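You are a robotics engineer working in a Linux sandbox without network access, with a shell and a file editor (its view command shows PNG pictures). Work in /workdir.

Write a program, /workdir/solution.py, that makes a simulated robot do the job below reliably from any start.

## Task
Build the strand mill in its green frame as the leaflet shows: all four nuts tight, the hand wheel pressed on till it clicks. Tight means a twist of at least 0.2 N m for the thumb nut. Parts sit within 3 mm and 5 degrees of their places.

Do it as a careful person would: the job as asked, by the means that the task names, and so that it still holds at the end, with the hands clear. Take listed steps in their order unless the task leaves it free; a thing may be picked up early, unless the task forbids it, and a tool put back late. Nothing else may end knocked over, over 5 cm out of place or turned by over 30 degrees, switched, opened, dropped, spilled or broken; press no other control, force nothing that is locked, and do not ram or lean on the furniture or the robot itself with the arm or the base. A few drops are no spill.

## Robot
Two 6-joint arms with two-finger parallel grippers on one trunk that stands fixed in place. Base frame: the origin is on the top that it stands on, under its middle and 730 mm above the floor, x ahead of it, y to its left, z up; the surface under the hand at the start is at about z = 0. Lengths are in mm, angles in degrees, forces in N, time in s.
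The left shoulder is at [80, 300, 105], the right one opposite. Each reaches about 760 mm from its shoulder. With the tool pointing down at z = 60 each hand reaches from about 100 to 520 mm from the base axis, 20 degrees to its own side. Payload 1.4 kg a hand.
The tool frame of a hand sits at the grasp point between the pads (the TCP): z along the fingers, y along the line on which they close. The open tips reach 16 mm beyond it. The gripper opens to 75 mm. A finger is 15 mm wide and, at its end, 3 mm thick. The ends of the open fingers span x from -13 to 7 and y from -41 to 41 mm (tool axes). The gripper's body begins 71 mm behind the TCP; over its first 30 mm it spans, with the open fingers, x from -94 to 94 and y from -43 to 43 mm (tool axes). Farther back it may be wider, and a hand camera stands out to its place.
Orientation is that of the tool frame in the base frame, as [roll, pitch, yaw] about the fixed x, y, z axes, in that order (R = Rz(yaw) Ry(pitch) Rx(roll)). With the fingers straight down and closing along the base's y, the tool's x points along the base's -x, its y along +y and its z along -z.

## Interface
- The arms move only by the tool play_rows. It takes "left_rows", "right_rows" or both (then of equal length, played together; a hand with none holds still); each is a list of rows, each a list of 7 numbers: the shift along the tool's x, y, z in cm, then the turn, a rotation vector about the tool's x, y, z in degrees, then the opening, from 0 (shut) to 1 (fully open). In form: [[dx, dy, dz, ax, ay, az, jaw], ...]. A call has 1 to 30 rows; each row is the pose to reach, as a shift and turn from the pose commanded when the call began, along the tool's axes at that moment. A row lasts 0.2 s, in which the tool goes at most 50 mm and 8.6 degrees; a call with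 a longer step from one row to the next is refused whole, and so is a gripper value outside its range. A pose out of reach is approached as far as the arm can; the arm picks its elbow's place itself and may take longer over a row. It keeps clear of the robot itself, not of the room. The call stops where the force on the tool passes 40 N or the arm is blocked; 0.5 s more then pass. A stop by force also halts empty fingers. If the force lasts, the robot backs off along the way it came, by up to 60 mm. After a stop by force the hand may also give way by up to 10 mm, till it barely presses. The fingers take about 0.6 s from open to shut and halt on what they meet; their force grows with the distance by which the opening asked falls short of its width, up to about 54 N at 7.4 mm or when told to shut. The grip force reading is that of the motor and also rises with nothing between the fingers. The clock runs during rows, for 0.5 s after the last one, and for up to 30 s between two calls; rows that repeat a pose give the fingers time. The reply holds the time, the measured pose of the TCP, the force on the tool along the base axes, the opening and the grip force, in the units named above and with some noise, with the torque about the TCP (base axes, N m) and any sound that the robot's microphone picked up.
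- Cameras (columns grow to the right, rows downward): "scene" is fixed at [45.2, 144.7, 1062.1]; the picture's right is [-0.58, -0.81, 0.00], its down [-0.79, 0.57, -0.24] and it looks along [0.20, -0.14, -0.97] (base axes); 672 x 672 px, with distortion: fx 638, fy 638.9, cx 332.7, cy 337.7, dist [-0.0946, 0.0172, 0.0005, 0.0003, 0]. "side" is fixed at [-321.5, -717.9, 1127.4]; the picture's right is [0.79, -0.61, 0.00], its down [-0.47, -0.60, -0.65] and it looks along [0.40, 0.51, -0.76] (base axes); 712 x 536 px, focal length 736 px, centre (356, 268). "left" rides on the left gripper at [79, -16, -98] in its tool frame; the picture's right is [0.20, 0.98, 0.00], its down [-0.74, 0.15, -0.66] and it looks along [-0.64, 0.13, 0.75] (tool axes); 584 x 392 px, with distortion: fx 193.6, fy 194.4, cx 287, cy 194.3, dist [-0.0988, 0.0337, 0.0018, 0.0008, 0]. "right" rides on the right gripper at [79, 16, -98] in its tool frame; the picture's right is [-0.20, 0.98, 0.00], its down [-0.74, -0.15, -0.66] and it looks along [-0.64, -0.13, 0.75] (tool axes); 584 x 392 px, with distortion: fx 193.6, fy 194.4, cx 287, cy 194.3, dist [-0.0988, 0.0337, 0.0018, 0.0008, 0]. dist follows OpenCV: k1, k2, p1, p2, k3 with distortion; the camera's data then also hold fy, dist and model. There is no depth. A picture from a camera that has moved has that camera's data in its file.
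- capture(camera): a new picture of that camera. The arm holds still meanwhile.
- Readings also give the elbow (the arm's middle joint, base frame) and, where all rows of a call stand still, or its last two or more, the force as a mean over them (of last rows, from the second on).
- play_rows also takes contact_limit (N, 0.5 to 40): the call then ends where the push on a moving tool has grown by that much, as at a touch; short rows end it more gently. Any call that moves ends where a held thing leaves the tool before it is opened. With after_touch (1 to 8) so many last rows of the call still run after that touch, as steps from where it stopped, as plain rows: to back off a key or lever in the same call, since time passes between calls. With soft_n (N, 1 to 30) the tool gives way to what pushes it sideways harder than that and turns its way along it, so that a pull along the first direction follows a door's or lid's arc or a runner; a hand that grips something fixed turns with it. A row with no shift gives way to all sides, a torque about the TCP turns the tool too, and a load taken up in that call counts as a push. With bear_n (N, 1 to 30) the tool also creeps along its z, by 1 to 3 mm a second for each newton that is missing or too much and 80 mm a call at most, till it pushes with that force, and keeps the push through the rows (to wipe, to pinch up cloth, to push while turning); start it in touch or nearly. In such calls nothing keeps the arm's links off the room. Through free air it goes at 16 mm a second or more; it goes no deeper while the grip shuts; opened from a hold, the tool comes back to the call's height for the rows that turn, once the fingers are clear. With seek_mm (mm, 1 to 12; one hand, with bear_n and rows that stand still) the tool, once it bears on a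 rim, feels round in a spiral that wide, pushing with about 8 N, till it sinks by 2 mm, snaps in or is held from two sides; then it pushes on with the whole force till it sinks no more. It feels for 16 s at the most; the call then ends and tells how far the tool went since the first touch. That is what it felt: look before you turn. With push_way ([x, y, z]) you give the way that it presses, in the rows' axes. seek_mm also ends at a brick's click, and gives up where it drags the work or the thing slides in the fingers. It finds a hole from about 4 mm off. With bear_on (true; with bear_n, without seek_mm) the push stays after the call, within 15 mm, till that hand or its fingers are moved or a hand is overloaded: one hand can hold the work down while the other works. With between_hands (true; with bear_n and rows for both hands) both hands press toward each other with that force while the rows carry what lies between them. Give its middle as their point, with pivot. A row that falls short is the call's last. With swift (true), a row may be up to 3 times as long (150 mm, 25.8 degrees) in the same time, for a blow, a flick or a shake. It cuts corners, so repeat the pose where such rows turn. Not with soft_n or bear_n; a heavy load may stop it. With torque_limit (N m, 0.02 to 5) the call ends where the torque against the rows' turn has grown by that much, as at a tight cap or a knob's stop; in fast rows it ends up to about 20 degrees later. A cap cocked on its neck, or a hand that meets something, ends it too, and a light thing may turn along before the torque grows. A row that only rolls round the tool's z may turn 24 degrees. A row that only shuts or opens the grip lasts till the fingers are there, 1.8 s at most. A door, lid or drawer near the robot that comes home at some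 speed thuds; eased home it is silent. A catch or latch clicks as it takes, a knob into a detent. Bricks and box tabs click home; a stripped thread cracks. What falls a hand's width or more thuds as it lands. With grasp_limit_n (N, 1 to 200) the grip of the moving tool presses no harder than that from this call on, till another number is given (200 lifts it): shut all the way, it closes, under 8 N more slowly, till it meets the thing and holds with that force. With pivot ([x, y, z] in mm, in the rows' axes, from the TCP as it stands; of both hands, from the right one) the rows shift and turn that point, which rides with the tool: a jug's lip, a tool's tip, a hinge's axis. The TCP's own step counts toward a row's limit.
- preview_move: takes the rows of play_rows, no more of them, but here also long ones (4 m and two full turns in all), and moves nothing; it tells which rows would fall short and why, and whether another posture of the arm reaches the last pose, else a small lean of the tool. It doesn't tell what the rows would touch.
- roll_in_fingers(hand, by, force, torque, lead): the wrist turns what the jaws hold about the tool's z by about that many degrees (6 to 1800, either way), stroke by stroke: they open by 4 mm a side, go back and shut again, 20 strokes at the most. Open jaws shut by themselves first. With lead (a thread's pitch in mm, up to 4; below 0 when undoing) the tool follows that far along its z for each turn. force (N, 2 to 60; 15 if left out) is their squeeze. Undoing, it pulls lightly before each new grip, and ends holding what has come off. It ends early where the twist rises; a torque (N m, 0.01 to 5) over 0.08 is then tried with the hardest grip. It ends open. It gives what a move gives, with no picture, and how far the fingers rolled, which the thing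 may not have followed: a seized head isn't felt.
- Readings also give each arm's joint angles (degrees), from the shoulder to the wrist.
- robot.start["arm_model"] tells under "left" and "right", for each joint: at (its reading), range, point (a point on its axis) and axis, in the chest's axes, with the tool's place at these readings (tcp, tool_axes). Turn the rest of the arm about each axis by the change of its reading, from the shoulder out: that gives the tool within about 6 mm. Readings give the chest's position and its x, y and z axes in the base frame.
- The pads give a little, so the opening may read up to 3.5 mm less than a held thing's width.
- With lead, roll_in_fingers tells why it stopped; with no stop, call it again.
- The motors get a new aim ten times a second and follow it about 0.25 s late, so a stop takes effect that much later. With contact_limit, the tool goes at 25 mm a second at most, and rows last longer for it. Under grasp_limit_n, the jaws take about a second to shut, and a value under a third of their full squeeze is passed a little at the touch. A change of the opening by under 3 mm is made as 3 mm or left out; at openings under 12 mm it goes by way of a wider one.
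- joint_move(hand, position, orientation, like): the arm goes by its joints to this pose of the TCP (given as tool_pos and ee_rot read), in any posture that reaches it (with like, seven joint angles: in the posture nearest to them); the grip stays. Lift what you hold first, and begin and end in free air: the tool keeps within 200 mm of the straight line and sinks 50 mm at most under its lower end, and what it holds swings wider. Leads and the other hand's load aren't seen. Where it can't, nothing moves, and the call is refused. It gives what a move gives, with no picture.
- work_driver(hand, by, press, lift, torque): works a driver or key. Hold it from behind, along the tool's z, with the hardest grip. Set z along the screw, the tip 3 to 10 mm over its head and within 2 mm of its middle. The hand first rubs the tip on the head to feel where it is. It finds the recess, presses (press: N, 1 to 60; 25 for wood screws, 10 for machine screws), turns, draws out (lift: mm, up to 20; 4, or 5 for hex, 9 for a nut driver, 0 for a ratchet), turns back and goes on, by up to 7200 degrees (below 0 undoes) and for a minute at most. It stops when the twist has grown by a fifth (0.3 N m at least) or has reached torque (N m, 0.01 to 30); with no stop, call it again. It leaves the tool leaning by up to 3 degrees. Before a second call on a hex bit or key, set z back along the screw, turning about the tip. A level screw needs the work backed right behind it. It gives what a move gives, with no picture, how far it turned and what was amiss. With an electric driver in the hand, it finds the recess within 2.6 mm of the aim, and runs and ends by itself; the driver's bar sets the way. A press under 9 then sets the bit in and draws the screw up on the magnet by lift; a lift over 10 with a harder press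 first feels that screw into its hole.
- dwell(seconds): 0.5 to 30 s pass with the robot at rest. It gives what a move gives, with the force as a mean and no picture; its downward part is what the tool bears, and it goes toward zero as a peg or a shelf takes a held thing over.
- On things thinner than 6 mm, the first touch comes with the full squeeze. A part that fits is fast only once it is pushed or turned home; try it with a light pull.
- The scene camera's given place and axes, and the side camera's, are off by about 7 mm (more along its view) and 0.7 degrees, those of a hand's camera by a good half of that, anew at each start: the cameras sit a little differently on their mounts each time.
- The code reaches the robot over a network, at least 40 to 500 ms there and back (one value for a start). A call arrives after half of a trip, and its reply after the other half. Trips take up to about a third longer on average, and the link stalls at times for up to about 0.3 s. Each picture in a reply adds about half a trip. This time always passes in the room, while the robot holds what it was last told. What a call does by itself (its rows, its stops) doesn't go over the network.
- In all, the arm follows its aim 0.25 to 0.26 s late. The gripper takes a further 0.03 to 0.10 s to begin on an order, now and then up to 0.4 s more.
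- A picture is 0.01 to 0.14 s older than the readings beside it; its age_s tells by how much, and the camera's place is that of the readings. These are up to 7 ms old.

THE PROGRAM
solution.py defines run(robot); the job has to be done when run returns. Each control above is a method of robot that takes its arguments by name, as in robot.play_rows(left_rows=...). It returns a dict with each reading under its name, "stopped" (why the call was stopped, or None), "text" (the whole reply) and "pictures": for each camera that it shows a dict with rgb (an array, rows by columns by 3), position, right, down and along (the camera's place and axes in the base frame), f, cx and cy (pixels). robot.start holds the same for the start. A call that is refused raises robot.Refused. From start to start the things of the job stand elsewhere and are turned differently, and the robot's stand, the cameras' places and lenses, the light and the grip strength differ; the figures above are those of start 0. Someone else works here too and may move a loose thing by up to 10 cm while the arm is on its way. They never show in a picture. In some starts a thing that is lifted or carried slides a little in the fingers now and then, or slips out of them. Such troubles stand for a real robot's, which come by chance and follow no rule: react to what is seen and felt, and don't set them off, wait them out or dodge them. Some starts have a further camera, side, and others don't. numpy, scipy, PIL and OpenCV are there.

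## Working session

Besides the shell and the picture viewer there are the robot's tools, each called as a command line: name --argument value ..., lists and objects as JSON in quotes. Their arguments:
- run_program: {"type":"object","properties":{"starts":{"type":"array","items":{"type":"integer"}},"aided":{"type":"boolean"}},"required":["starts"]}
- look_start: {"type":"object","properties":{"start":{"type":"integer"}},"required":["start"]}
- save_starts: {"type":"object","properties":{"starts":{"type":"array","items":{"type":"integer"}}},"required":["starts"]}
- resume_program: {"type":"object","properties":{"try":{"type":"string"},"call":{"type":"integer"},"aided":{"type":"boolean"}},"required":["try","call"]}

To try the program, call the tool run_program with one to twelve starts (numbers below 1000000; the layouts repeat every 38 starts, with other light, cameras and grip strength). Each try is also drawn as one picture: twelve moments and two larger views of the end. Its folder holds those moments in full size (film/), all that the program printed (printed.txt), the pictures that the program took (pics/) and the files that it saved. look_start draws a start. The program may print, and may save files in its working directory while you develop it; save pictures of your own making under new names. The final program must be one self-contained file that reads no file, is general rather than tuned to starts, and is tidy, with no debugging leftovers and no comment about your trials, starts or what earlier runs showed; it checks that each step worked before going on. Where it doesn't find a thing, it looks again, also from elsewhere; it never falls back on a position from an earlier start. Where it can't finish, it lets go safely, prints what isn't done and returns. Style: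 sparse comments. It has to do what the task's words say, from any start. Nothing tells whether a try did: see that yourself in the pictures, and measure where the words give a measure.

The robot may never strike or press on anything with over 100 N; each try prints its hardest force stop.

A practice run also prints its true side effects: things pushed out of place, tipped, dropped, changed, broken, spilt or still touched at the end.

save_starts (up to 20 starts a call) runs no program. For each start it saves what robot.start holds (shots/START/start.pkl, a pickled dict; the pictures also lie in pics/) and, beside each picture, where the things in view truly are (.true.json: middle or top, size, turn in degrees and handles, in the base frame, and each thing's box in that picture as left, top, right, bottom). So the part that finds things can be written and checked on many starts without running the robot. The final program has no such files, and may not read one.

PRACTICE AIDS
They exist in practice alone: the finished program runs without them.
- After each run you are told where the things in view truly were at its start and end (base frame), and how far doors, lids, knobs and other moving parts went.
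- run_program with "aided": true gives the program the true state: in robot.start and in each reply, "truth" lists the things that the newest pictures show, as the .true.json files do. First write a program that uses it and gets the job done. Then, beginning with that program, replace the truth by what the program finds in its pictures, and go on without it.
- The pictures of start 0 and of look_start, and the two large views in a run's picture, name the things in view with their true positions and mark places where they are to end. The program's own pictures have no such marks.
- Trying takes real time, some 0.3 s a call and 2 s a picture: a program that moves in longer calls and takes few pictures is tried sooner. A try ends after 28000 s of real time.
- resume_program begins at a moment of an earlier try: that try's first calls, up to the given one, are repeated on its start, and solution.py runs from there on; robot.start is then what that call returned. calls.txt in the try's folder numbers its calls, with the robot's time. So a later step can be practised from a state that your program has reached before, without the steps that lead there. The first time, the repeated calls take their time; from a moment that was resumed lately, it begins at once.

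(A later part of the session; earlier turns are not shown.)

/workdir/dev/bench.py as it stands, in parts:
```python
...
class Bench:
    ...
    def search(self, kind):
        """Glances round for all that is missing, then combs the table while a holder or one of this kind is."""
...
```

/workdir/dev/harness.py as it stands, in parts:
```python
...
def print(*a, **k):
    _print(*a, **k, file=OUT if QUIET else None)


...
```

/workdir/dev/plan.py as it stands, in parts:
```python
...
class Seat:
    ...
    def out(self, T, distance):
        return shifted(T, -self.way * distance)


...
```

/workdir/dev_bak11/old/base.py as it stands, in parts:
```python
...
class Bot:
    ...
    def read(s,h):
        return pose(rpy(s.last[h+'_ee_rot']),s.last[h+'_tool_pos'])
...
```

View /workdir/m2.png

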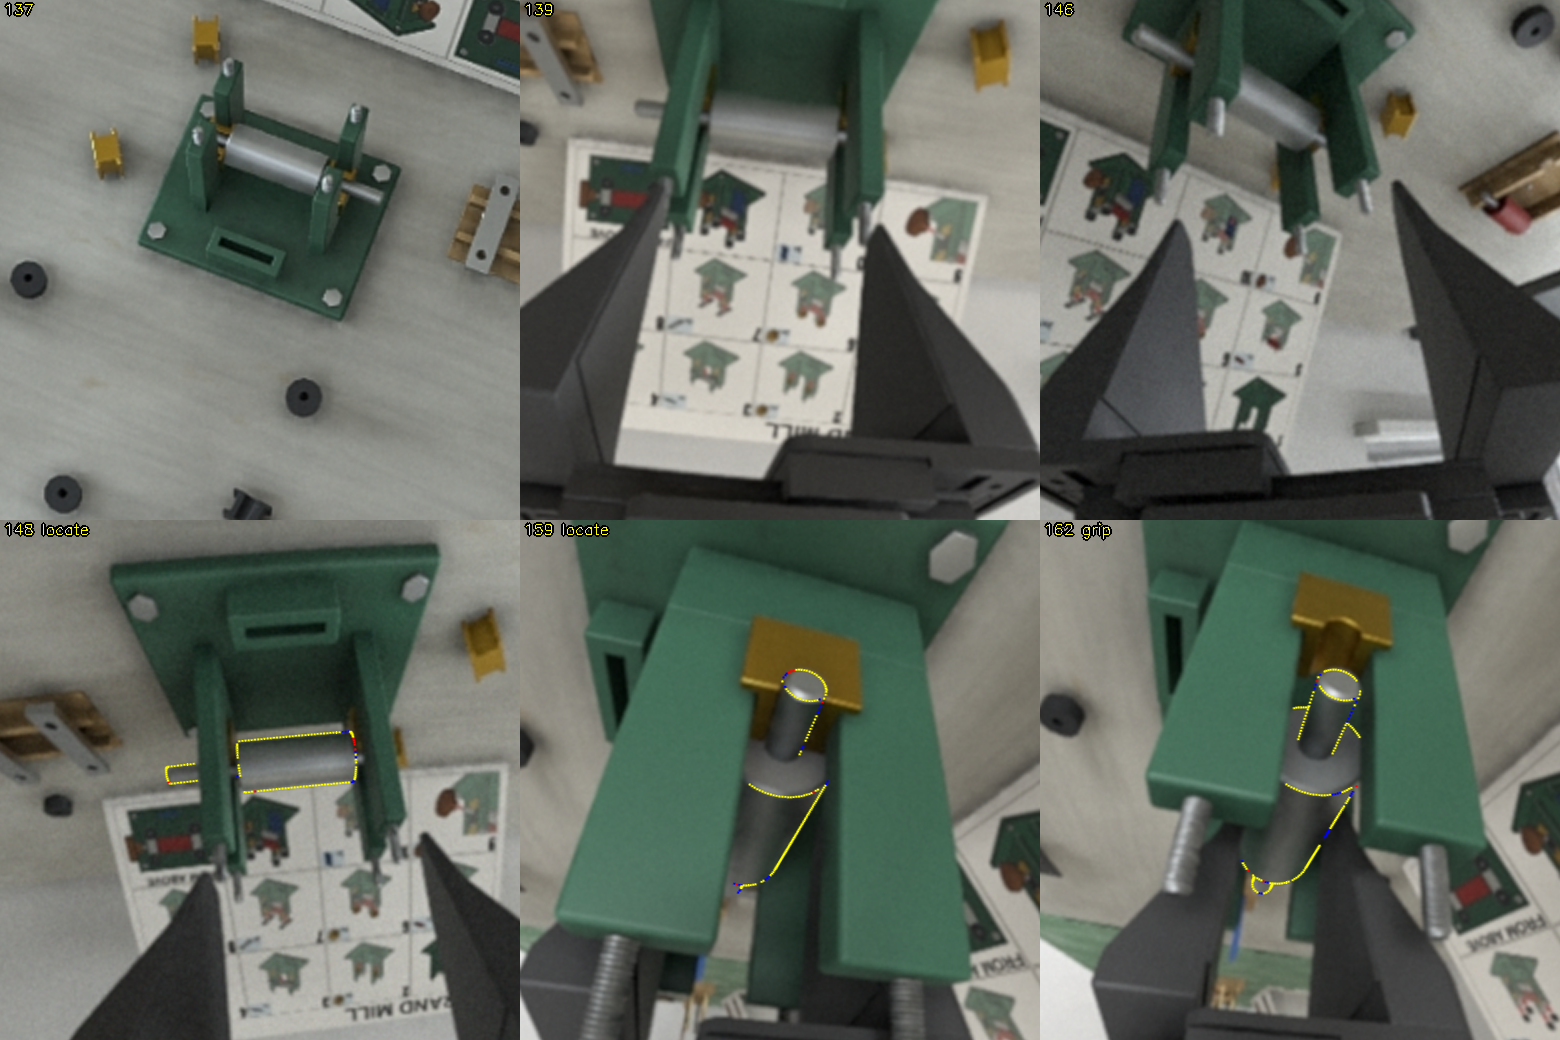

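View /workdir/m1.png

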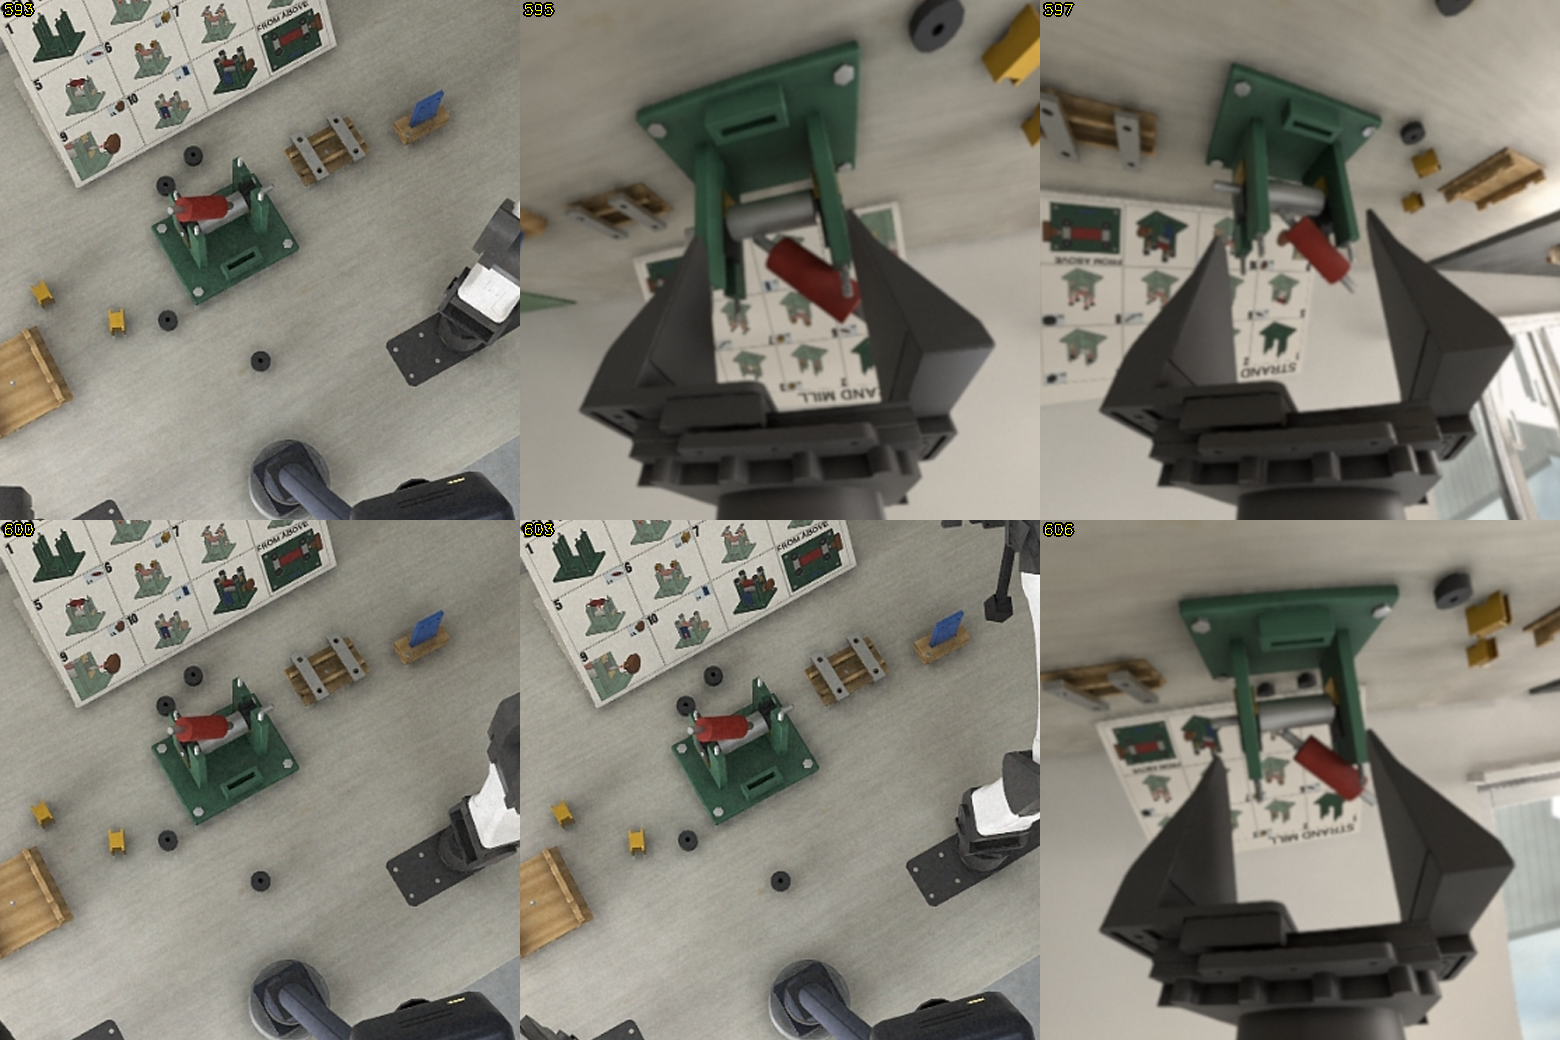

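```bash
cd /workdir/dev; python3 - <<'EOF'
import glob,re,numpy as np
rows=[];starts=0
for d in sorted(glob.glob('/workdir/runs/0[2-5][0-9]_*')):
    try: L=open(d+'/out.txt').read().split('\n')
    except: continue
    starts+=any('done 16' in l for l in L)
    for i,l in enumerate(L):
        if l.startswith('>> !stopped') and 'left the tool' in l:
            f=next((x for x in L[i:i+8] if x.startswith('>> forget')),None)
            if f:
                m=re.search(r'forget ([a-z ]+) \[(.*)\]',f);p=np.array(m[2].split(),float)
                rows.append((d[-14:].split('/')[-1],m[1],p,int(re.search(r'row (\d+)',l)[1])))
print(len(rows),'slips;',starts,'finished starts')
from collections import Counter
print(Counter(r[1] for r in rows))
near=[r for r in rows if abs(r[2][0]+10)<80 and abs(r[2][1])<90]
print(len(near),'over the frame');[print(r) for r in near]
print(np.percentile([r[2][2] for r in rows],(10,30,50,70,90)), Counter(r[3] for r in rows))
EOF
grep -n "" /workdir/runs/055_start410/out.txt | sed -n '/injected slip 728/,/TROUBLE 998/p' | grep -v "review\|frame \|stroke\|twist\|press\|hover\|grip" | cut -c1-190 | head -70
```

```text
67 slips; 102 finished starts
Counter({'brass block': 30, 'clamp bar': 11, 'red roller': 9, 'steel roller': 8, 'hand wheel': 5, 'thumb nut': 3, 'strand guide': 1})
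8 over the frame
('025_start4', 'clamp bar', array([  1.56,  44.36, 164.02]), 13)
('025_start5', 'brass block', array([ 19.13,  67.52, 244.34]), 13)
('026_start25', 'brass block', array([-44.  ,  85.02, 226.74]), 7)
('035_start42', 'brass block', array([ 69.88,  71.87, 172.21]), 8)
('047_start183', 'thumb nut', array([-22.75,  84.77, 159.51]), 14)
('047_start183', 'hand wheel', array([-78.78, -63.57, 179.43]), 16)
('051_start304', 'brass block', array([  3.23, -46.63, 178.2 ]), 13)
('055_start388', 'brass block', array([ 60.93,  62.06, 243.15]), 8)
[ 42.12   54.84  117.18  152.372 184.278] Counter({5: 28, 4: 9, 7: 6, 13: 4, 6: 4, 8: 4, 12: 2, 9: 2, 15: 2, 10: 2, 14: 1, 16: 1, 29: 1, 3: 1})
580:>> injected slip 728 gap 0.0 [308.8, 11.9, 179.7]
581:>> TROUBLE 728 the right arm injected: the held thing left the tool
582:>> forget thumb nut [ 25.24 -46.19 168.36] 729
585:  spot spacer block [-251.14  165.88   15.5 ] m17 s0.36 h0.33 732
586:  spot thumb nut [-223.36  572.91   12.56] m10 s0.37 h0.42 732
587:  spot thumb nut [ 10.73 -48.72 144.39] m0 s0.17 h-0.90 732
588:  spot thumb nut [-21.84 -57.83 147.82] m0 s0.08 h-0.47 732
589:  spot thumb nut [ 10.73 -48.72 144.39] m0 s0.17 h-0.90 732
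590:  spot thumb nut [-21.84 -57.83 147.82] m0 s0.08 h-0.47 732
591:  spot thumb nut [ 34.54 -38.08 165.56] m0 s0.05 h-0.93 734
592:  spot thumb nut [-32.23 -47.26 139.53] m0 s0.01 h-0.98 734
593:  spot thumb nut [ 34.54 -38.08 165.56] m0 s0.05 h-0.93 734
594:  spot thumb nut [-32.23 -47.26 139.53] m0 s0.01 h-0.98 734
595:  spot thumb nut [ 38.74 -48.65 152.76] m0 s0.01 h-0.96 736
596:  spot thumb nut [-27.29 -42.39 143.31] m0 s0.10 h-0.00 736
597:  spot thumb nut [ 38.74 -48.65 152.76] m0 s0.01 h-0.96 736
598:  spot thumb nut [-27.29 -42.39 143.31] m0 s0.10 h-0.00 736
601:  spot spacer block [-230.43  492.24   15.5 ] m9 s0.29 h0.16 739
602:  spot thumb nut [ 11.51 -51.85 144.18] m0 s0.03 h-0.85 739
603:  spot thumb nut [-28.1  -64.29 145.54] m0 s0.07 h-0.32 739
604:  spot thumb nut [ 11.51 -51.85 144.18] m0 s0.03 h-0.85 739
605:  spot thumb nut [ 21.15 -41.78  12.56] m0 s0.00 h0.08 739
608:  spot spacer block [-251.11  162.06   15.5 ] m15 s0.34 h0.32 742
609:  spot thumb nut [ 11.25 -46.16 144.63] m0 s0.03 h-0.94 742
610:  spot thumb nut [ 21.1  -44.13  12.56] m0 s0.00 h0.04 742
611:  spot thumb nut [ 11.25 -46.16 144.63] m0 s0.03 h-0.94 742
612:  spot thumb nut [ 21.15 -41.78  12.56] m0 s0.00 h0.09 742
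613:  spot thumb nut [ 18.91 -40.88 140.52] m0 s0.03 h-0.94 745
614:  spot thumb nut [-14.61 -50.63 162.83] m0 s0.15 h-0.00 745
615:  spot thumb nut [ 18.91 -40.88 140.52] m0 s0.03 h-0.94 745
616:  spot thumb nut [-14.61 -50.63 162.83] m0 s0.15 h-0.00 745
617:  spot thumb nut [ 19.47 -47.71 144.9 ] m0 s0.02 h-0.92 748
618:  spot thumb nut [  5.33 294.07  10.63] m0 s0.00 h0.08 748
619:  spot thumb nut [ 19.47 -47.71 144.9 ] m0 s0.02 h-0.92 748
620:  spot thumb nut [-21.43 -40.7  157.42] m0 s0.05 h-0.55 748
621:  spot thumb nut [-14.11 -37.18 161.07] m0 s0.16 h0.00 751
622:  spot thumb nut [-14.11 -37.18 161.07] m0 s0.16 h0.00 751
623:  spot thumb nut [-14.11 -37.18 161.07] m0 s0.16 h0.00 751
624:  spot thumb nut [-14.11 -37.18 161.07] m0 s0.16 h0.00 751
625:  spot spacer block [ 49.76 -26.87  15.5 ] m0 s0.00 h0.29 751
627:  spot spacer block [-289.34 -105.06   15.5 ] m0 s0.02 h0.05 754
628:  spot thumb nut [ 32.2  -54.08 148.71] m0 s0.07 h0.00 754
629:  spot thumb nut [-17.38 -52.21 149.57] m0 s0.00 h-0.00 754
630:  spot thumb nut [ 32.2  -54.08 148.71] m0 s0.07 h0.00 754
631:  spot thumb nut [-17.38 -52.21 149.57] m0 s0.00 h-0.00 754
632:  spot spacer block [-118.23  342.76   14.4 ] m6 s0.20 h0.84 759
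633:  spot thumb nut [ 16.21 -52.03 140.67] m0 s0.04 h0.00 759
634:  spot thumb nut [ 16.21 -52.03 140.67] m0 s0.04 h0.00 759
635:  spot thumb nut [ 16.21 -52.03 140.67] m0 s0.04 h0.00 759
636:  spot thumb nut [-28.98 -48.65 148.44] m0 s0.07 h0.00 759
638:  spot spacer block [-165.63 -449.41   15.5 ] m13 s0.24 h0.74 764
639:  spot spacer block [-175.82 -483.94    9.35] m5 s0.19 h0.79 764
641:  spot thumb nut [ -93.51 -294.28   12.56] m0 s0.21 h0.83 770
642:  spot thumb nut [ 18.27 -33.26 162.39] m0 s0.00 h-0.58 770
643:  spot thumb nut [ 18.27 -33.26 162.39] m0 s0.00 h-0.58 770
644:  spot thumb nut [ 18.27 -33.26 162.39] m0 s0.00 h-0.58 770
645:  spot thumb nut [ 18.27 -33.26 162.39] m0 s0.00 h-0.58 770
646:  spot spacer block [-249.85  209.35   14.4 ] m9 s0.22 h0.30 775
647:  spot spacer block [-249.97  230.11   14.4 ] m7 s0.21 h0.30 775
648:  spot thumb nut [-144.23  307.44   10.63] m6 s0.31 h0.27 775
649:  spot thumb nut [ 20.22 -49.12 138.12] m0 s0.00 h0.00 775
650:  spot thumb nut [ 20.22 -49.12 138.12] m0 s0.00 h0.00 775
651:  spot thumb nut [ 20.22 -49.12 138.12] m0 s0.00 h0.00 775
652:  spot thumb nut [ 20.22 -49.12 138.12] m0 s0.00 h0.00 775
653:  spot spacer block [-252.05  256.28   15.5 ] m16 s0.22 h0.45 785
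654:  spot spacer block [-252.05  256.2    15.5 ] m16 s0.22 h0.45 785
655:  spot thumb nut [-253.54  285.74   12.56] m13 s0.32 h0.63 785
656:  spot spacer block [-151.06  317.53   30.62] m4 s0.23 h0.75 785
657:plan thumb nut [ -91.28 -282.78    8.  ] right back right thumb nut 8 0.0
658:  recognise 817 [('thumb', '0.99/69', '1.0'), ('thumb', '1.00/41', '1.0'), ('space', '0.22/14', '1.0')]
```

```bash
cd /workdir/dev; wc -l *.py | tail -40; grep -n "^def \|^class \|    def " job.py
```

```text
    25 q3.py
    16 q4.py
    74 room.py
    20 rp.py
    17 rv.py
    16 s1.py
    26 s2.py
    13 s3.py
   284 see.py
     9 show.py
    17 t1.py
     2 t2_.py
     6 t_.py
     5 t_tip.py
     8 tr.py
    14 u1.py
    18 u10.py
    13 u11.py
    15 u12.py
    14 u2.py
    32 u3.py
    34 u4.py
    34 u5.py
    18 u6.py
    12 u7.py
    19 u8.py
    27 u9.py
    23 unused.py
    14 v1.py
     5 v2.py
    27 w1.py
    11 x1.py
     6 x2.py
    18 x3.py
    44 x4.py
    21 x5.py
    41 x6.py
    28 x7.py
    26 x8.py
  4803 total
7:class Handler(Planner):
8:    def locate(self, arm, part, shot, reach=14):
35:    def locate_holder(self, arm, holder, shot, reach):
48:    def recognise(self, part, shots, fits):
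75:    def inspect(self, arm, part):
91:    def see_grip(self, arm, shot, slid=False):
95:        def fitted(doubt, reaches, turn=0):
112:    def pick(self, move):
138:    def push_aside(self, part, arm, start, shift, gap):
156:    def let_go(self, arm, width, state):
161:    def set_down(self, move):
179:    def lay_down(self, arm):
193:    def hover(self, move, height, within):
208:    def with_grip(self, move):
214:    def press(self, arm, seat, T, height, pace=4):
222:    def feel_in(self, arm, seat, T):
247:    def approach(self, move):
261:    def leave_in(self, move, width, distance):
268:    def insert(self, move):
289:    def confirm(self, arm, seat):
308:    def stroke(self, arm, seat):
325:    def tighten(self, seat):
371:    def set_nut(self, move):
379:    def press_on(self, move):
383:        def clicked():
406:class Job(Handler):
407:    def __init__(self, robot):
411:    def loose(self):
414:    def look_for_parts(self):
427:    def adopt(self, part):
436:    def fetch(self):
469:    def advance(self, step):
493:    def busy_arm(self):
496:    def held(self):
499:    def recover(self):
513:    def fill(self, step, count):
534:    def build(self):
539:    def stand_down(self):
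553:def run(robot):
```

```bash
cd /workdir/dev; cat job.py
```

```text
# ---------------------------------------------------------------- taking a part and setting it in

TIGHT, NUT_OPENING = 0.2, 38.0


class Handler(Planner):
    def locate(self, arm, part, shot, reach=14):
        """Fits a loose part near where it is thought to be."""
        solids, view = part.kind.solids, inv(shot.T)
        if part.holder:
            self.locate_holder(arm, part.holder, shot, reach)
        others, steel = arm.in_view() + self.around(shot, [part]), part.kind.paint == "steel"
        near, wide = (table_doubt(part.T, *size, loose=6 * part.askew) for size in ((2, 2), (12, 10)))
        tries = [(near, None)] * bool(part.holder or reach <= 5)
        if not part.holder:
            tries += [] if steel else [(wide, cover(shot, solids, view @ part.T, reach)[2])]
            tries += [(wide, None)]
        for doubt, start in tries:
            before = arm.tool  #D
            fit = arm.sight(shot, solids, part.T, others, [(start, (4, 3, 2, 2))], doubt, 0.17 if steel else 0.3)
            print('  locate %s %.2f a%.2f n%.0f s%.1f' % (part.kind.name, fit.score, fit.agree, fit.count, fit.surprise), fit.good, self.robot.n, untwist(inv(part.T) @ fit.place)[[0, 1, 5]], untwist(inv(before) @ arm.tool))  #D
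            NOTE('locate', shot, fit)  #D
            if fit.good:
                part.T = fit.place
                if part.kind is BRASS and abs(part.T[2, 2]) > 0.9:
                    part.ribs += ribs(shot, fit.T)
                    print('  ribs %.1f' % part.ribs, round(part.T[2, 2]))  #D
                    if part.ribs * part.T[2, 2] < -1:
                        say('flipped', self.robot.n)  #D
                        part.T = part.T @ pose(R=rot(OVER))
                return True
        return False

    def locate_holder(self, arm, holder, shot, reach):
        T, parts = self.holders[holder], [p for p in self.parts if p.holder is holder]
        solids = holder.solids + [s for p in parts for s in placed(p.kind.solids, inv(T) @ p.T)]
        start = cover(shot, solids, inv(shot.T) @ T, reach)[2] if reach > 14 else None
        doubt = table_doubt(T, reach / 4, 1, 0)
        fit = arm.sight(shot, solids, T, arm.in_view(), [(start, (7, 5, 3, 2, 2))], doubt, 0.25)
        print('  holder %.2f a%.2f n%.0f s%.1f' % (fit.score, fit.agree, fit.count, fit.surprise), fit.good, untwist(inv(T) @ fit.place)[[0, 1, 5]])  #D
        NOTE('holder', shot, fit)  #D
        if fit.good:
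            self.holders[holder] = fit.place
            for part in parts:
                part.T = fit.place @ inv(T) @ part.T

    def recognise(self, part, shots, fits):
        """Makes out what a loose part is and how it lies; fits are those of the earlier shots."""
        shot, point = shots[-1], part.T[:3, 3]
        new = self.make_out(shot, part.kind, point, 22, part.astray, [part])
        if not part.astray and not (new and new[0].score > (0.2 if part.kind.paint == "steel" else 0.5)):
            part.astray = True
            new = self.make_out(shot, part.kind, point, 22, True, [part])
        same = settle_on(shot, part.kind.solids, part.T, (8, 6, 4, 3, 2), self.around(shot, [part]),
                         ASKEW if part.askew else 1.0)
        for fit in new[:4] + [weigh(shot, same, part.kind, 1.1 if part.sure else 0.6)]:
            fit.tried = {shot: fit}
            fits.append(fit)
        for fit, other in itertools.product(fits, shots):
            if other not in fit.tried:
                again = settle_on(other, fit.kind.solids, fit.place, (4, 3, 2), self.around(other, [part]),
                                  ASKEW if fit.askew else 1.0)
                stayed = max(fit.kind.apart(fit.place, again.place)) < 12
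                fit.tried[other] = weigh(other, again, fit.kind, fit.odds * stayed)
        fits.sort(key=lambda fit: -sum(f.merit for f in fit.tried.values()))
        print('  recognise', self.robot.n, [(f.kind.name[:5] + '*' * f.askew, ' '.join('%.2f/%.0f' % (g.score, g.merit) for g in f.tried.values()), '%.1f' % f.place[2, 2]) for f in fits[:3]])  #D
        if not any(plausible(f, True) or f.score > 0.35 for f in fits[0].tried.values()):
            return False
        best = fits[0].tried[shot]
        part.kind, part.T, part.askew = best.kind, best.place, best.askew
        self.parts = [p for p in self.parts if p is part or p.state != "loose" or norm(p.T[:3, 3] - part.T[:3, 3]) > 15]
        return len(shots) > part.astray

    def inspect(self, arm, part):
        """Looks at a part and its neighbours from near by; a part that is not there is forgotten."""
        shots, fits = [], []
        for shot in self.views(arm, part.T[:3, 3], 190, 3):
            shots.append(shot)
            known = part.holder or self.recognise(part, shots, fits)
            if known and self.locate(arm, part, shot, 25 if part.holder else 4):
                part.seen_by, part.sure = part.seen_by | {arm}, True
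                self.lost_at = self.lost_at if self.missing() or not part.astray else None
                return self.review(shot)
        self.forget(part)
        if not part.sure:
            self.mirages.append(part.T[:3, 3])
        for shot in shots:
            self.review(shot)

    def see_grip(self, arm, shot, slid=False):
        """Fits the held part; a free fit is believed only where it is clearly the better one."""
        others, wide = arm.in_view(False) + self.around(shot), (9, 6, 4, 3, 2, 2)

        def fitted(doubt, reaches, turn=0):
            grip = pose(EZ * (TIP - PAD), rot(EY * turn)) @ pose(EZ * (PAD - TIP)) @ arm.grip
            scene = [(arm.part.kind.solids, inv(arm.lens) @ grip)] + others
            return Fit(shot, scene, 0, adjoint(inv(grip)) @ np.diag(doubt), reaches)

        fit, moved = fitted((1, 0.2, 1, 0.2, 0.3, 0.2), (3, 2, 2)), fitted((5, 0.3, 5, 0.3, 0.5, 0.3), wide)
        angles = (0,) if moved.score > 0.5 else range(-30, 31, 10)
        turned = max((fitted((5, 0.3, 5, 0.6, 6, 0.6), wide, turn) for turn in angles), key=lambda f: f.count)
        free = turned if turned.count > 1.12 * moved.count else moved
        print('  grip %.2f n%.0f s%.1f' % (fit.score, fit.count, fit.surprise), self.robot.n, untwist(arm.lens @ fit.T @ inv(arm.grip)), 'free %.2f n%.0f' % (free.score, free.count), untwist(arm.lens @ free.T @ inv(arm.grip)))  #D
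        if free.count > 1.3 * fit.count + 5 or slid and free.count > fit.count:
            fit = free
            say('slid', arm.part.kind.name, self.robot.n, untwist(arm.lens @ free.T @ inv(arm.grip)))  #D
        NOTE('grip', shot, fit)  #D
        arm.grip = arm.lens @ fit.T
        if fit.score < 0.25: say('unsure grip', arm.part.kind.name, self.robot.n)  #D

    def pick(self, move):
        arm, part = move.arm, move.part
        part.seen_by, arm.trying = set(), part.T @ move.grasp
        self.use(arm)
        self.travel(arm, shifted(part.T @ move.grasp, EZ * LIFT), move.gap)
        for height, within, reach in ((LIFT, 0, 14), (20, 1.5, 5), (0, 1.0, 3)):
            if within and norm(arm.reach(shifted(part.T @ move.grasp, EZ * height), within)[:3]) > 4:
                raise Trouble(f"the {arm.name} hand does not get to the {part.kind.name}")
            seen = self.locate(arm, part, self.hide(arm.look(), arm), reach)
            if height and not seen or (part.T @ move.grasp)[2, 2] > 0:
                raise Trouble(f"the {part.kind.name} does not lie as it did")
        part.ribs = 0.0
        arm.set_jaw(0, 3, grasp_limit_n=200)
        print('  gap', arm.gap, move.width, arm.reply[arm.name + '_finger_force'])  #D
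        if not -4.5 < arm.gap - move.width < 2:
            part.astray = not part.holder
            raise Trouble(f"the fingers did not get hold of the {part.kind.name}")
        grip = inv(arm.tool) @ part.T
        across = move.grip[1, :3]
        skew = np.degrees(np.cross(grip[:3, :3] @ across, EY))
        arm.grip = pose((grip[0, 3], move.grip[1, 3], grip[2, 3]), rot(skew) @ grip[:3, :3])
        arm.part, arm.width, arm.trying = part, move.width, None
        part.state, part.holder, part.astray, part.askew = "held", None, False, False
        arm.slide(shifted(arm.tool, EZ * LIFT))
        self.see_grip(arm, arm.look(), norm(skew) > 6)

    def push_aside(self, part, arm, start, shift, gap):
        """Slides a part along the table with the fingertips."""
        part.seen_by, arm.trying, start = set(), start, shifted(start, -part.T[:3, 3])
        self.use(arm)
        self.travel(arm, shifted(start, part.T[:3, 3] + EZ * LIFT), gap)
        for height in (12, 0):
            self.locate(arm, part, self.hide(arm.look(), arm), 5)
            if norm(arm.reach(shifted(start, part.T[:3, 3] + EZ * height), 1.5)[:3]) > 5:
                raise Trouble(f"the {arm.name} hand does not get behind the {part.kind.name}")
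        part.T, part.astray, part.ribs = shifted(part.T, shift), True, 0.0
        end = shifted(start, part.T[:3, 3] + 6 * unit(shift))
        arm.refuge = end[:3, 3] + EZ * LIFT, -EZ
        arm.slide(end, 5)
        say('pushed', part.kind.name, arm.name, shift, untwist(inv(end) @ arm.tool), arm.force, self.robot.n)  #D
        arm.slide(shifted(end, -8 * unit(shift) + EZ * 3))
        arm.slide(shifted(arm.tool, EZ * LIFT))
        arm.trying = None

    def let_go(self, arm, width, state):
        part = arm.part
        arm.set_jaw(min(75, width), 3)
        part.T, part.state, arm.part, arm.trying = arm.tool @ arm.grip, state, None, None

    def set_down(self, move):
        arm, part = move.arm, move.part
        self.travel(arm, shifted(move.T, EZ * LIFT) @ inv(arm.grip))
        self.see_grip(arm, arm.look())
        arm.reach(shifted(move.T, EZ * 8) @ inv(arm.grip), 1.5)
        for height in range(3, -14, -2):
            arm.slide(shifted(move.T, EZ * height) @ inv(arm.grip), 4)
            if (arm.tool @ arm.grip)[2, 3] - move.T[2, 3] - height > 2.5:
                break
        arm.slide(shifted(move.T, EZ * (height + 1.5)) @ inv(arm.grip), 4)
        say('set down', part.kind.name, move.T[:2, 3], height, self.robot.n)  #D
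        self.let_go(arm, arm.width + 4, "loose")
        arm.set_jaw(opening(arm.width))
        part.shifts += 1
        part.T = move.rest
        part.astray = part.kind.turnover(move.rest, part.kind.rests[0]) > 5 or not np.allclose(move.T, move.rest)
        arm.slide(shifted(arm.tool, EZ * LIFT))

    def lay_down(self, arm):
        """Opens the hand just over a free place, however the part lies in it."""
        part, spots = arm.part, self.stations(arm.part, [arm])
        if not spots:
            raise Trouble(f"there is no place to put down the {part.kind.name}")
        T = pose(spots[0], lean(arm.bearing(spots[0]), 0))
        low = min(carry(T @ arm.grip, part.kind.corners)[:, 2].min(), T[2, 3] - TIP)
        self.travel(arm, shifted(T, EZ * (LIFT - low)))
        arm.reach(shifted(T, EZ * (3 - low)), 2, pace=6)
        self.let_go(arm, opening(arm.width), "loose")
        part.astray, part.shifts = True, part.shifts + 1
        say('laid down', part.kind.name, self.robot.n)  #D
        arm.slide(shifted(arm.tool, EZ * 2 * LIFT))

    def hover(self, move, height, within):
        """Holds the part so far out from its seat, and looks at both, till they are in line."""
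        arm, goal = move.arm, move.seat.out(move.T, height)
        for _ in range(4):
            arm.reach(goal @ inv(arm.grip), within)
            shot = self.hide(arm.look(), arm)
            self.sight_frame(arm, shot)
            self.see_grip(arm, shot)
            off = untwist(inv(goal) @ arm.tool @ arm.grip)
            print('  hover', height, '->', untwist(pose(-goal[:3, 3]) @ arm.tool @ arm.grip @ inv(goal) @ pose(goal[:3, 3])))  #D
            if np.abs(off).max() < 2.5 * within:
                return
            if norm(off[3:]) > 4 and self.with_grip(move).cost == np.inf:
                raise Trouble(f"the {arm.part.kind.name} has slid too far in the fingers")

    def with_grip(self, move):
        """The rest of a move, given how the part lies in the hand."""
        arm = move.arm
        poses = [move.T] if move.seat else [move.rest, move.T]
        return Move(move.part, None, Ends(arm, self.room(arm), move.part.kind, poses, move.seat, True, price=0.25))

    def press(self, arm, seat, T, height, pace=4):
        """Asks for the held part to come so near its seat; gives how far it trails."""
        goal = seat.out(T, height)
        arm.slide(goal @ inv(arm.grip), pace)
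        lag = goal[:3, 3] - (arm.tool @ arm.grip)[:3, 3]
        print('  press %.1f' % height, 'lag', lag, 'force', arm.force, self.robot.n)  #D
        return lag

    def feel_in(self, arm, seat, T):
        """Pecks at the likeliest places of the seat's mouth till the part goes in; gives the seat as felt."""
        spots = np.mgrid[-5:5.1:0.5, -5:5.1:0.5].reshape(2, -1).T @ (EX, np.cross(seat.way, EX))
        chance, offset, lead = np.exp(-(norm(spots, axis=1) / 2.2) ** 2), np.zeros(3), np.zeros(3)
        for _ in range(18):
            path = []
            for height in seat.mouth - np.arange(-1, 12, 2.5):
                lag = self.press(arm, seat, shifted(T, offset + lead), height)
                behind = lag @ seat.way
                met = offset + lead - lag + seat.way * behind
                depth = seat.mouth - height - behind
                if depth > {NUT: 3.3, WHEEL: 7.5}.get(seat.kind, 6):
                    return shifted(T, met)
                path = [met] if behind < 1.2 else path + [met]
                if behind < 1.2 and height > seat.mouth - 2:
                    lead = np.clip(lead + 0.8 * (offset - met), -3, 3)
                if behind > (4 if depth > 1 else 2.5) and height < seat.mouth:
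                    break
            chance *= 1 - 0.9 * np.exp(-(norm(spots[:, None] - np.array(path), axis=2).min(1) / 1.2) ** 2)
            chance *= 1 - 0.3 * np.exp(-norm(spots - offset, axis=1) ** 2)
            say('peck', seat.name, offset[[0, 1 + (seat.kind is WHEEL)]], met[[0, 1 + (seat.kind is WHEEL)]], '%.1f' % (height + behind - seat.mouth), self.robot.n)  #D
            offset = spots[chance.argmax()]
            arm.slide(seat.out(shifted(T, offset + lead), seat.mouth + 5) @ inv(arm.grip), 8)
        raise Trouble(f"the {seat.name} does not go in")

    def approach(self, move):
        """Brings the part to its seat and into the mouth; gives the seat as felt."""
        arm, seat = move.arm, move.seat
        arm.trying = move.T @ inv(arm.grip)
        self.travel(arm, seat.out(move.T, seat.clear) @ inv(arm.grip), way=seat.way)
        self.hover(move, seat.clear, 1.5)
        if seat.clear > seat.mouth + 30:
            self.hover(move, seat.clear - 10, 1.0)
        self.hover(move, seat.mouth + 5, 0.7)
        arm.sounds.clear()
        felt = self.feel_in(arm, seat, move.T)
        print(seat.name, arm.name, 'felt', felt[:3, 3] - move.T[:3, 3], self.robot.n)  #D
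        return felt

    def leave_in(self, move, width, distance):
        """Lets go of a part in its seat and draws the hand back."""
        arm, seat = move.arm, move.seat
        self.let_go(arm, width, "placed")
        seat.part, move.part.T = move.part, seat.out(move.T, seat.stop)
        arm.slide(seat.out(arm.tool, distance))

    def insert(self, move):
        arm, seat = move.arm, move.seat
        felt, low = self.approach(move), move.fall or -2
        rocks = [3 * EY, -3 * EY, 3 * EX, -3 * EX]
        for height in np.linspace(seat.mouth - 10, low, max(seat.mouth - 11 - int(low), 0) // 8 + 2)[1:]:
            behind = self.press(arm, seat, felt, height, 8) @ seat.way
            while rocks and behind > 3.5 and height + behind > seat.fall + 6:
                rocked = pose(felt[:3, 3], rot(rocks.pop(0)) @ felt[:3, :3])
                behind = self.press(arm, seat, rocked, height) @ seat.way
                say('rocked', seat.name, len(rocks), '%.0f %.1f' % (height, behind), self.robot.n)  #D
                felt = rocked if behind < 3 else felt
            if behind > 4.5:
                break
        if behind > 3:
            self.press(arm, seat, felt, height + behind - 1)
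            if height + behind > seat.fall + 6:
                raise Trouble(f"the {seat.name} jams on its way in")
        self.leave_in(move, arm.width + 6, seat.clear - max(low, 0))
        self.confirm(arm, seat)
        seat.done = True

    def confirm(self, arm, seat):
        """Makes sure, from where the hand is or else from other sides, that the part is where it should be by now."""
        part = seat.part
        for shot in itertools.chain([self.hide(arm.look(), arm)], self.views(arm, part.T[:3, 3], 190, 2)):
            self.sight_frame(arm, shot)
            doubt = adjoint(pose(R=part.T[:3, :3].T)) @ np.diag([*(0.5 + 3 * np.abs(seat.way)), 0.5, 0.5, 0.5])
            scene = [(part.kind.solids, inv(shot.T) @ part.T)] + arm.in_view() + self.around(shot, [part])
            fit = Fit(shot, scene, 0, doubt, (5, 3, 2, 2))
            off = (shot.T @ fit.T)[:3, 3] - part.T[:3, 3]
            print('  check', seat.name, '%.2f a%.2f n%.0f' % (fit.score, fit.agree, fit.count), off, self.robot.n)  #D
            NOTE('check', shot, fit)  #D
            if fit.score > 0.25 and fit.count > 10 and -3 < off @ seat.way < 4 + seat.stop:
                return
            say('doubt', seat.name, '%.2f n%.0f' % (fit.score, fit.count), off, self.robot.n)  #D
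        seat.part, part.state, part.astray, part.askew = None, "loose", True, True
        raise Trouble(f"the {seat.name} is not in its place")

    # ------------------------------------------------------------ the nuts

    def stroke(self, arm, seat):
        """The longest clockwise turn of the hand round a stud, as a row of poses."""
        room, centre = self.room(arm, [seat.part]), seat.T[:3, 3] + EZ * 5
        bearing, options = arm.bearing(centre), []
        for forward in range(0, 46, 5):
            tools = np.array([pose(centre, lean(bearing + swing, forward)) @ pose(EZ * (PAD - TIP))
                              for swing in np.arange(120, -121, -7.5)])
            fine = leeway(arm.solve(tools, rough=True)) > 9
            for z in (0, 20):
                fine &= room.clearance(arm, shifted(tools, EZ * z), NUT_OPENING) > 1.5
            for good, run in itertools.groupby(range(len(tools)), fine.__getitem__):
                run = list(run)
                spare = max(0, len(run) - 19) // 2
                if good:
                    options.append((min(len(run), 19) - forward / 8, tools[run[spare:spare + 19]]))
        return max(options, key=lambda option: option[0], default=(0, []))[1]

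    def tighten(self, seat):
        """Runs a nut down its stud, stroke by stroke, till the wrist feels well over the twist asked for."""
        arm, tools = max(((arm, self.stroke(arm, seat)) for arm in self.arms),
                         key=lambda option: len(option[1]) + 6 * (not option[0].is_parked()))
        if len(tools) < 5:
            raise Trouble(f"there is no room to turn the {seat.name}")
        self.use(arm)
        print('stroke', seat.name, arm.name, len(tools), 'lean %.0f' % np.degrees(np.arccos(-tools[0][2, 2])))  #D
        above = shifted(tools[0], EZ * 20)
        self.travel(arm, above, NUT_OPENING)
        self.confirm(arm, seat)
        self.travel(arm, above, NUT_OPENING)
        arm.reach(above, 1.5)
        if norm(arm.reach(tools[0], 1.5)[:3]) > 7:
            raise Trouble(f"the fingers do not get round the {seat.name}")
        idle, twists, snug = [0.0], [0.0], False
        for count in range(9 * 48 // (len(tools) - 1)):
            arm.set_jaw(0, grasp_limit_n=32 if len(twists) < 12 else 200)
            if not 21 < arm.gap < 28:
                raise Trouble(f"the fingers missed the {seat.name}")
            qs, at = arm.solve(shifted(tools, -EZ)) + arm.trim, 0
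            if not snug:
                snug = arm.follow(qs, torque_limit=0.2) or arm.torque[2] - np.median(idle) > 0.2
                at = norm(qs - arm.q, axis=1).argmin()
                idle += [arm.torque[2]] * (not snug)
                print('  stroke', count, at, arm.gap, arm.force, arm.torque, (arm.tool @ pose(EZ * 10))[:3, 3] - seat.T[:3, 3], self.robot.n)  #D
            while snug and at + 1 < len(qs):
                at += 1
                arm.follow(qs[at:at + 1])
                twists.append(arm.torque[2] - np.median(idle))
                print('  twist', at, arm.gap, arm.force, arm.torque, (arm.tool @ pose(EZ * 10))[:3, 3] - seat.T[:3, 3], self.robot.n)  #D
                if min(twists[-2:]) > 1.8 * TIGHT or (np.array(twists) > 1.6 * TIGHT).sum() > 5:
                    print('tight after', count, 'strokes', np.array(twists[-5:]), 'idle %.2f' % np.median(idle), self.robot.n)  #D
                    arm.set_jaw(NUT_OPENING)
                    arm.slide(shifted(arm.tool, EZ * 30))
                    seat.part.T = seat.T
                    self.confirm(arm, seat)
                    seat.done = True
                    return
            snug = snug and (twists[-1] > 0.15 or len(twists) < 4)
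            if count == 0:
                self.sight_frame(arm, self.hide(arm.look(), arm))
            arm.set_jaw(NUT_OPENING)
            arm.follow(arm.solve(tools[at::-1]) + arm.trim)
        raise Trouble(f"the {seat.name} does not get tight")

    def set_nut(self, move):
        felt = self.approach(move)
        for height in (3.5, 5.5):
            self.press(move.arm, move.seat, felt, height)
        self.leave_in(move, NUT_OPENING, 20)

    # ------------------------------------------------------------ the wheel

    def press_on(self, move):
        """Slides the wheel on, then pushes along the shaft, harder and harder, till it clicks."""
        arm, seat = move.arm, move.seat

        def clicked():
            return any("snap" in sound or "click" in sound for sound in arm.sounds)

        felt = self.approach(move)
        for height in range(4, -9, -2):
            if self.press(arm, seat, felt, height) @ seat.way > 2.5 or clicked():
                break
        q = arm.solve(shifted(arm.tool, seat.way))
        for push in np.arange(3, 36, 2.5):
            if clicked() or norm(arm.force) > 35:
                break
            arm.follow([q + arm.trim + levers(q, seat.way @ arm.foot[:3, :3]) * push / STIFFNESS], 6)
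            print('  push', push, arm.force, arm.torque, (arm.tool @ arm.grip)[:3, 3] - move.T[:3, 3], arm.sounds, self.robot.n)  #D
        print('wheel', arm.sounds, arm.force, 'push', push, (arm.tool @ arm.grip)[:3, 3] - move.T[:3, 3])  #D
        arm.follow([arm.q + arm.trim], 6)
        if not clicked():
            raise Trouble("the hand wheel does not click")
        self.leave_in(move, opening(arm.width), seat.clear)
        seat.part.T, seat.done = move.T, True


# ---------------------------------------------------------------- the job

class Job(Handler):
    def __init__(self, robot):
        super().__init__(robot)
        self.steps, self.sought = seats(), None

    def loose(self):
        return [p for p in self.parts if p.state == "loose" and p.kind is self.empty[0].kind]

    def look_for_parts(self):
        kind = self.empty[0].kind
        if self.missing() and self.sought != (self.missing(), kind in self.missing()) or not self.loose():
            self.search(kind)
            self.sought = self.missing(), kind in self.missing()
        if not self.loose():
            near = [p for p in self.parts if p.state == "loose" and not p.holder and self.odds_at(p.T[:3, 3]) > 0.6]
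            for part in near:
                self.forget(part)
            self.fallen.add(kind)
            self.mirages, self.lost_at = [], None
            raise Trouble(f"no {kind.name} is to be seen")

    def adopt(self, part):
        """Counts a part that has dropped into its seat as set in."""
        for seat in self.empty:
            T = seat.out(seat.T, seat.stop)
            distance, angle = part.kind.apart(part.T, T)
            if seat.kind is part.kind is not WHEEL and distance < 4.5 and angle < 12:
                part.T, part.state, seat.part = T, "placed", part
                say('adopted', seat.name, distance, angle)  #D

    def fetch(self):
        """Takes one step toward holding a part for an empty seat; gives the move once it is held."""
        self.look_for_parts()
        for part in self.parts:
            if part.state == "loose" and part.astray and not part.seen_by:
                self.inspect(self.nearest_arm(part.T[:3, 3]), part)
                return self.adopt(part) if part.seen_by else None
        move = self.plan(self.loose(), self.empty)
        if move.cost > 80 and not all(arm.is_parked() for arm in self.arms):
            self.use(None)
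            move = self.plan(self.loose(), self.empty)
        seen = [p for p in self.loose() if p.seen_by]
        if seen and move.part not in seen:
            other = self.plan(seen, self.empty)
            move = other if other.cost < move.cost + 6 else move
        for part in self.loose():
            if move.cost > 80 and self.squeeze == 6 and part.seen_by and not part.holder and not part.askew:
                cost, *push = self.nudge(part)
                print('nudge', cost, move.cost)  #D
                if cost + 20 < move.cost:
                    return self.push_aside(part, *push)
        if move.cost == np.inf:
            self.squeeze = min(self.squeeze + 3, 6)
            for part in self.loose():
                part.seen_by, part.astray = set(), not part.holder
            raise Trouble(f"there is no way to take a {self.empty[0].kind.name}")
        print('plan', move.part.kind.name, move.part.T[:3, 3], move.arm.name, move.seat and move.seat.name, '%.0f' % move.cost, move.fall)  #D
        if move.arm not in move.part.seen_by:
            return self.inspect(move.arm, move.part)
        self.pick(move)
        self.squeeze = 0.0
        return self.with_grip(move)

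    def advance(self, step):
        """Does the next thing that a step of the leaflet needs."""
        self.empty = [seat for seat in step if not seat.part]
        for seat in step:
            if seat.part and not seat.done:
                if seat.kind is NUT:
                    return self.tighten(seat)
                self.confirm(self.nearest_arm(seat.T[:3, 3]), seat)
                seat.done = True
                return
        move = None if self.held() else self.fetch()
        if not self.held():
            return
        if move is None:
            move = self.relay(self.held(), self.empty)
        if move.cost == np.inf:
            move = self.plan([self.held()], self.empty)
        if move.cost == np.inf:
            self.lay_down(self.busy_arm())
        elif move.seat:
            {NUT: self.set_nut, WHEEL: self.press_on}.get(move.part.kind, self.insert)(move)
        else:
            self.set_down(move)

    def busy_arm(self):
        return next((arm for arm in self.arms if arm.part), None)

    def held(self):
        return self.busy_arm() and self.busy_arm().part

    def recover(self):
        """Frees the hands after a trouble, and notes what was lost or did not work."""
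        for arm in self.arms:
            if arm.part and not arm.holds():
                arm.part.T = arm.tool @ arm.grip
                self.forget(arm.part)
                arm.part = self.sought = None
            elif arm.trying is not None:
                arm.snags.append(arm.trying)
            arm.trying = None
            if not arm.part and arm.jaw == 0 and arm.gap > 2:
                arm.set_jaw(min(75, arm.gap + 12))
            arm.back_out()

    def fill(self, step, count):
        """Works on a step till so many of its seats are done."""
        troubles, shaken = 0, False
        for _ in range(50):
            if sum(seat.done for seat in step) >= count:
                return
            try:
                if shaken:
                    self.recover()
                shaken = False
                self.advance(step)
            except (Trouble, ValueError, cv2.error) as trouble:
                say('TROUBLE', self.robot.n, str(trouble)[:90])  #D
                if not isinstance(trouble, Trouble): say(traceback.format_exc()[-400:])  #D
                troubles, shaken = troubles + 1, True
                if troubles > 12:
                    raise
            if not shaken and not self.held():  #D
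                mark(self, 'done')  #D
        raise Trouble(f"the {step[0].kind.name} takes too many tries")

    def build(self):
        for step in self.steps:
            for count in range(1, len(step) + 1):
                self.fill(step, count)

    def stand_down(self):
        """Puts down what a hand holds and folds the arms away."""
        for _ in range(3):
            with contextlib.suppress(Trouble):
                self.recover()
                if self.held():
                    move = self.relay(self.held(), [], onward=False)
                    if move.cost < np.inf:
                        self.set_down(move)
                    else:
                        self.lay_down(self.busy_arm())
                return self.use(None)


def run(robot):
    job = Job(robot)
    try:
        job.survey()
        job.build()
    except Exception as trouble:
        print("Gave up:", trouble)
    job.stand_down()
    undone = [seat.name for step in job.steps for seat in step if not seat.done]
    print("Not done: " + ", ".join(undone) if undone else "The strand mill is built.")
```

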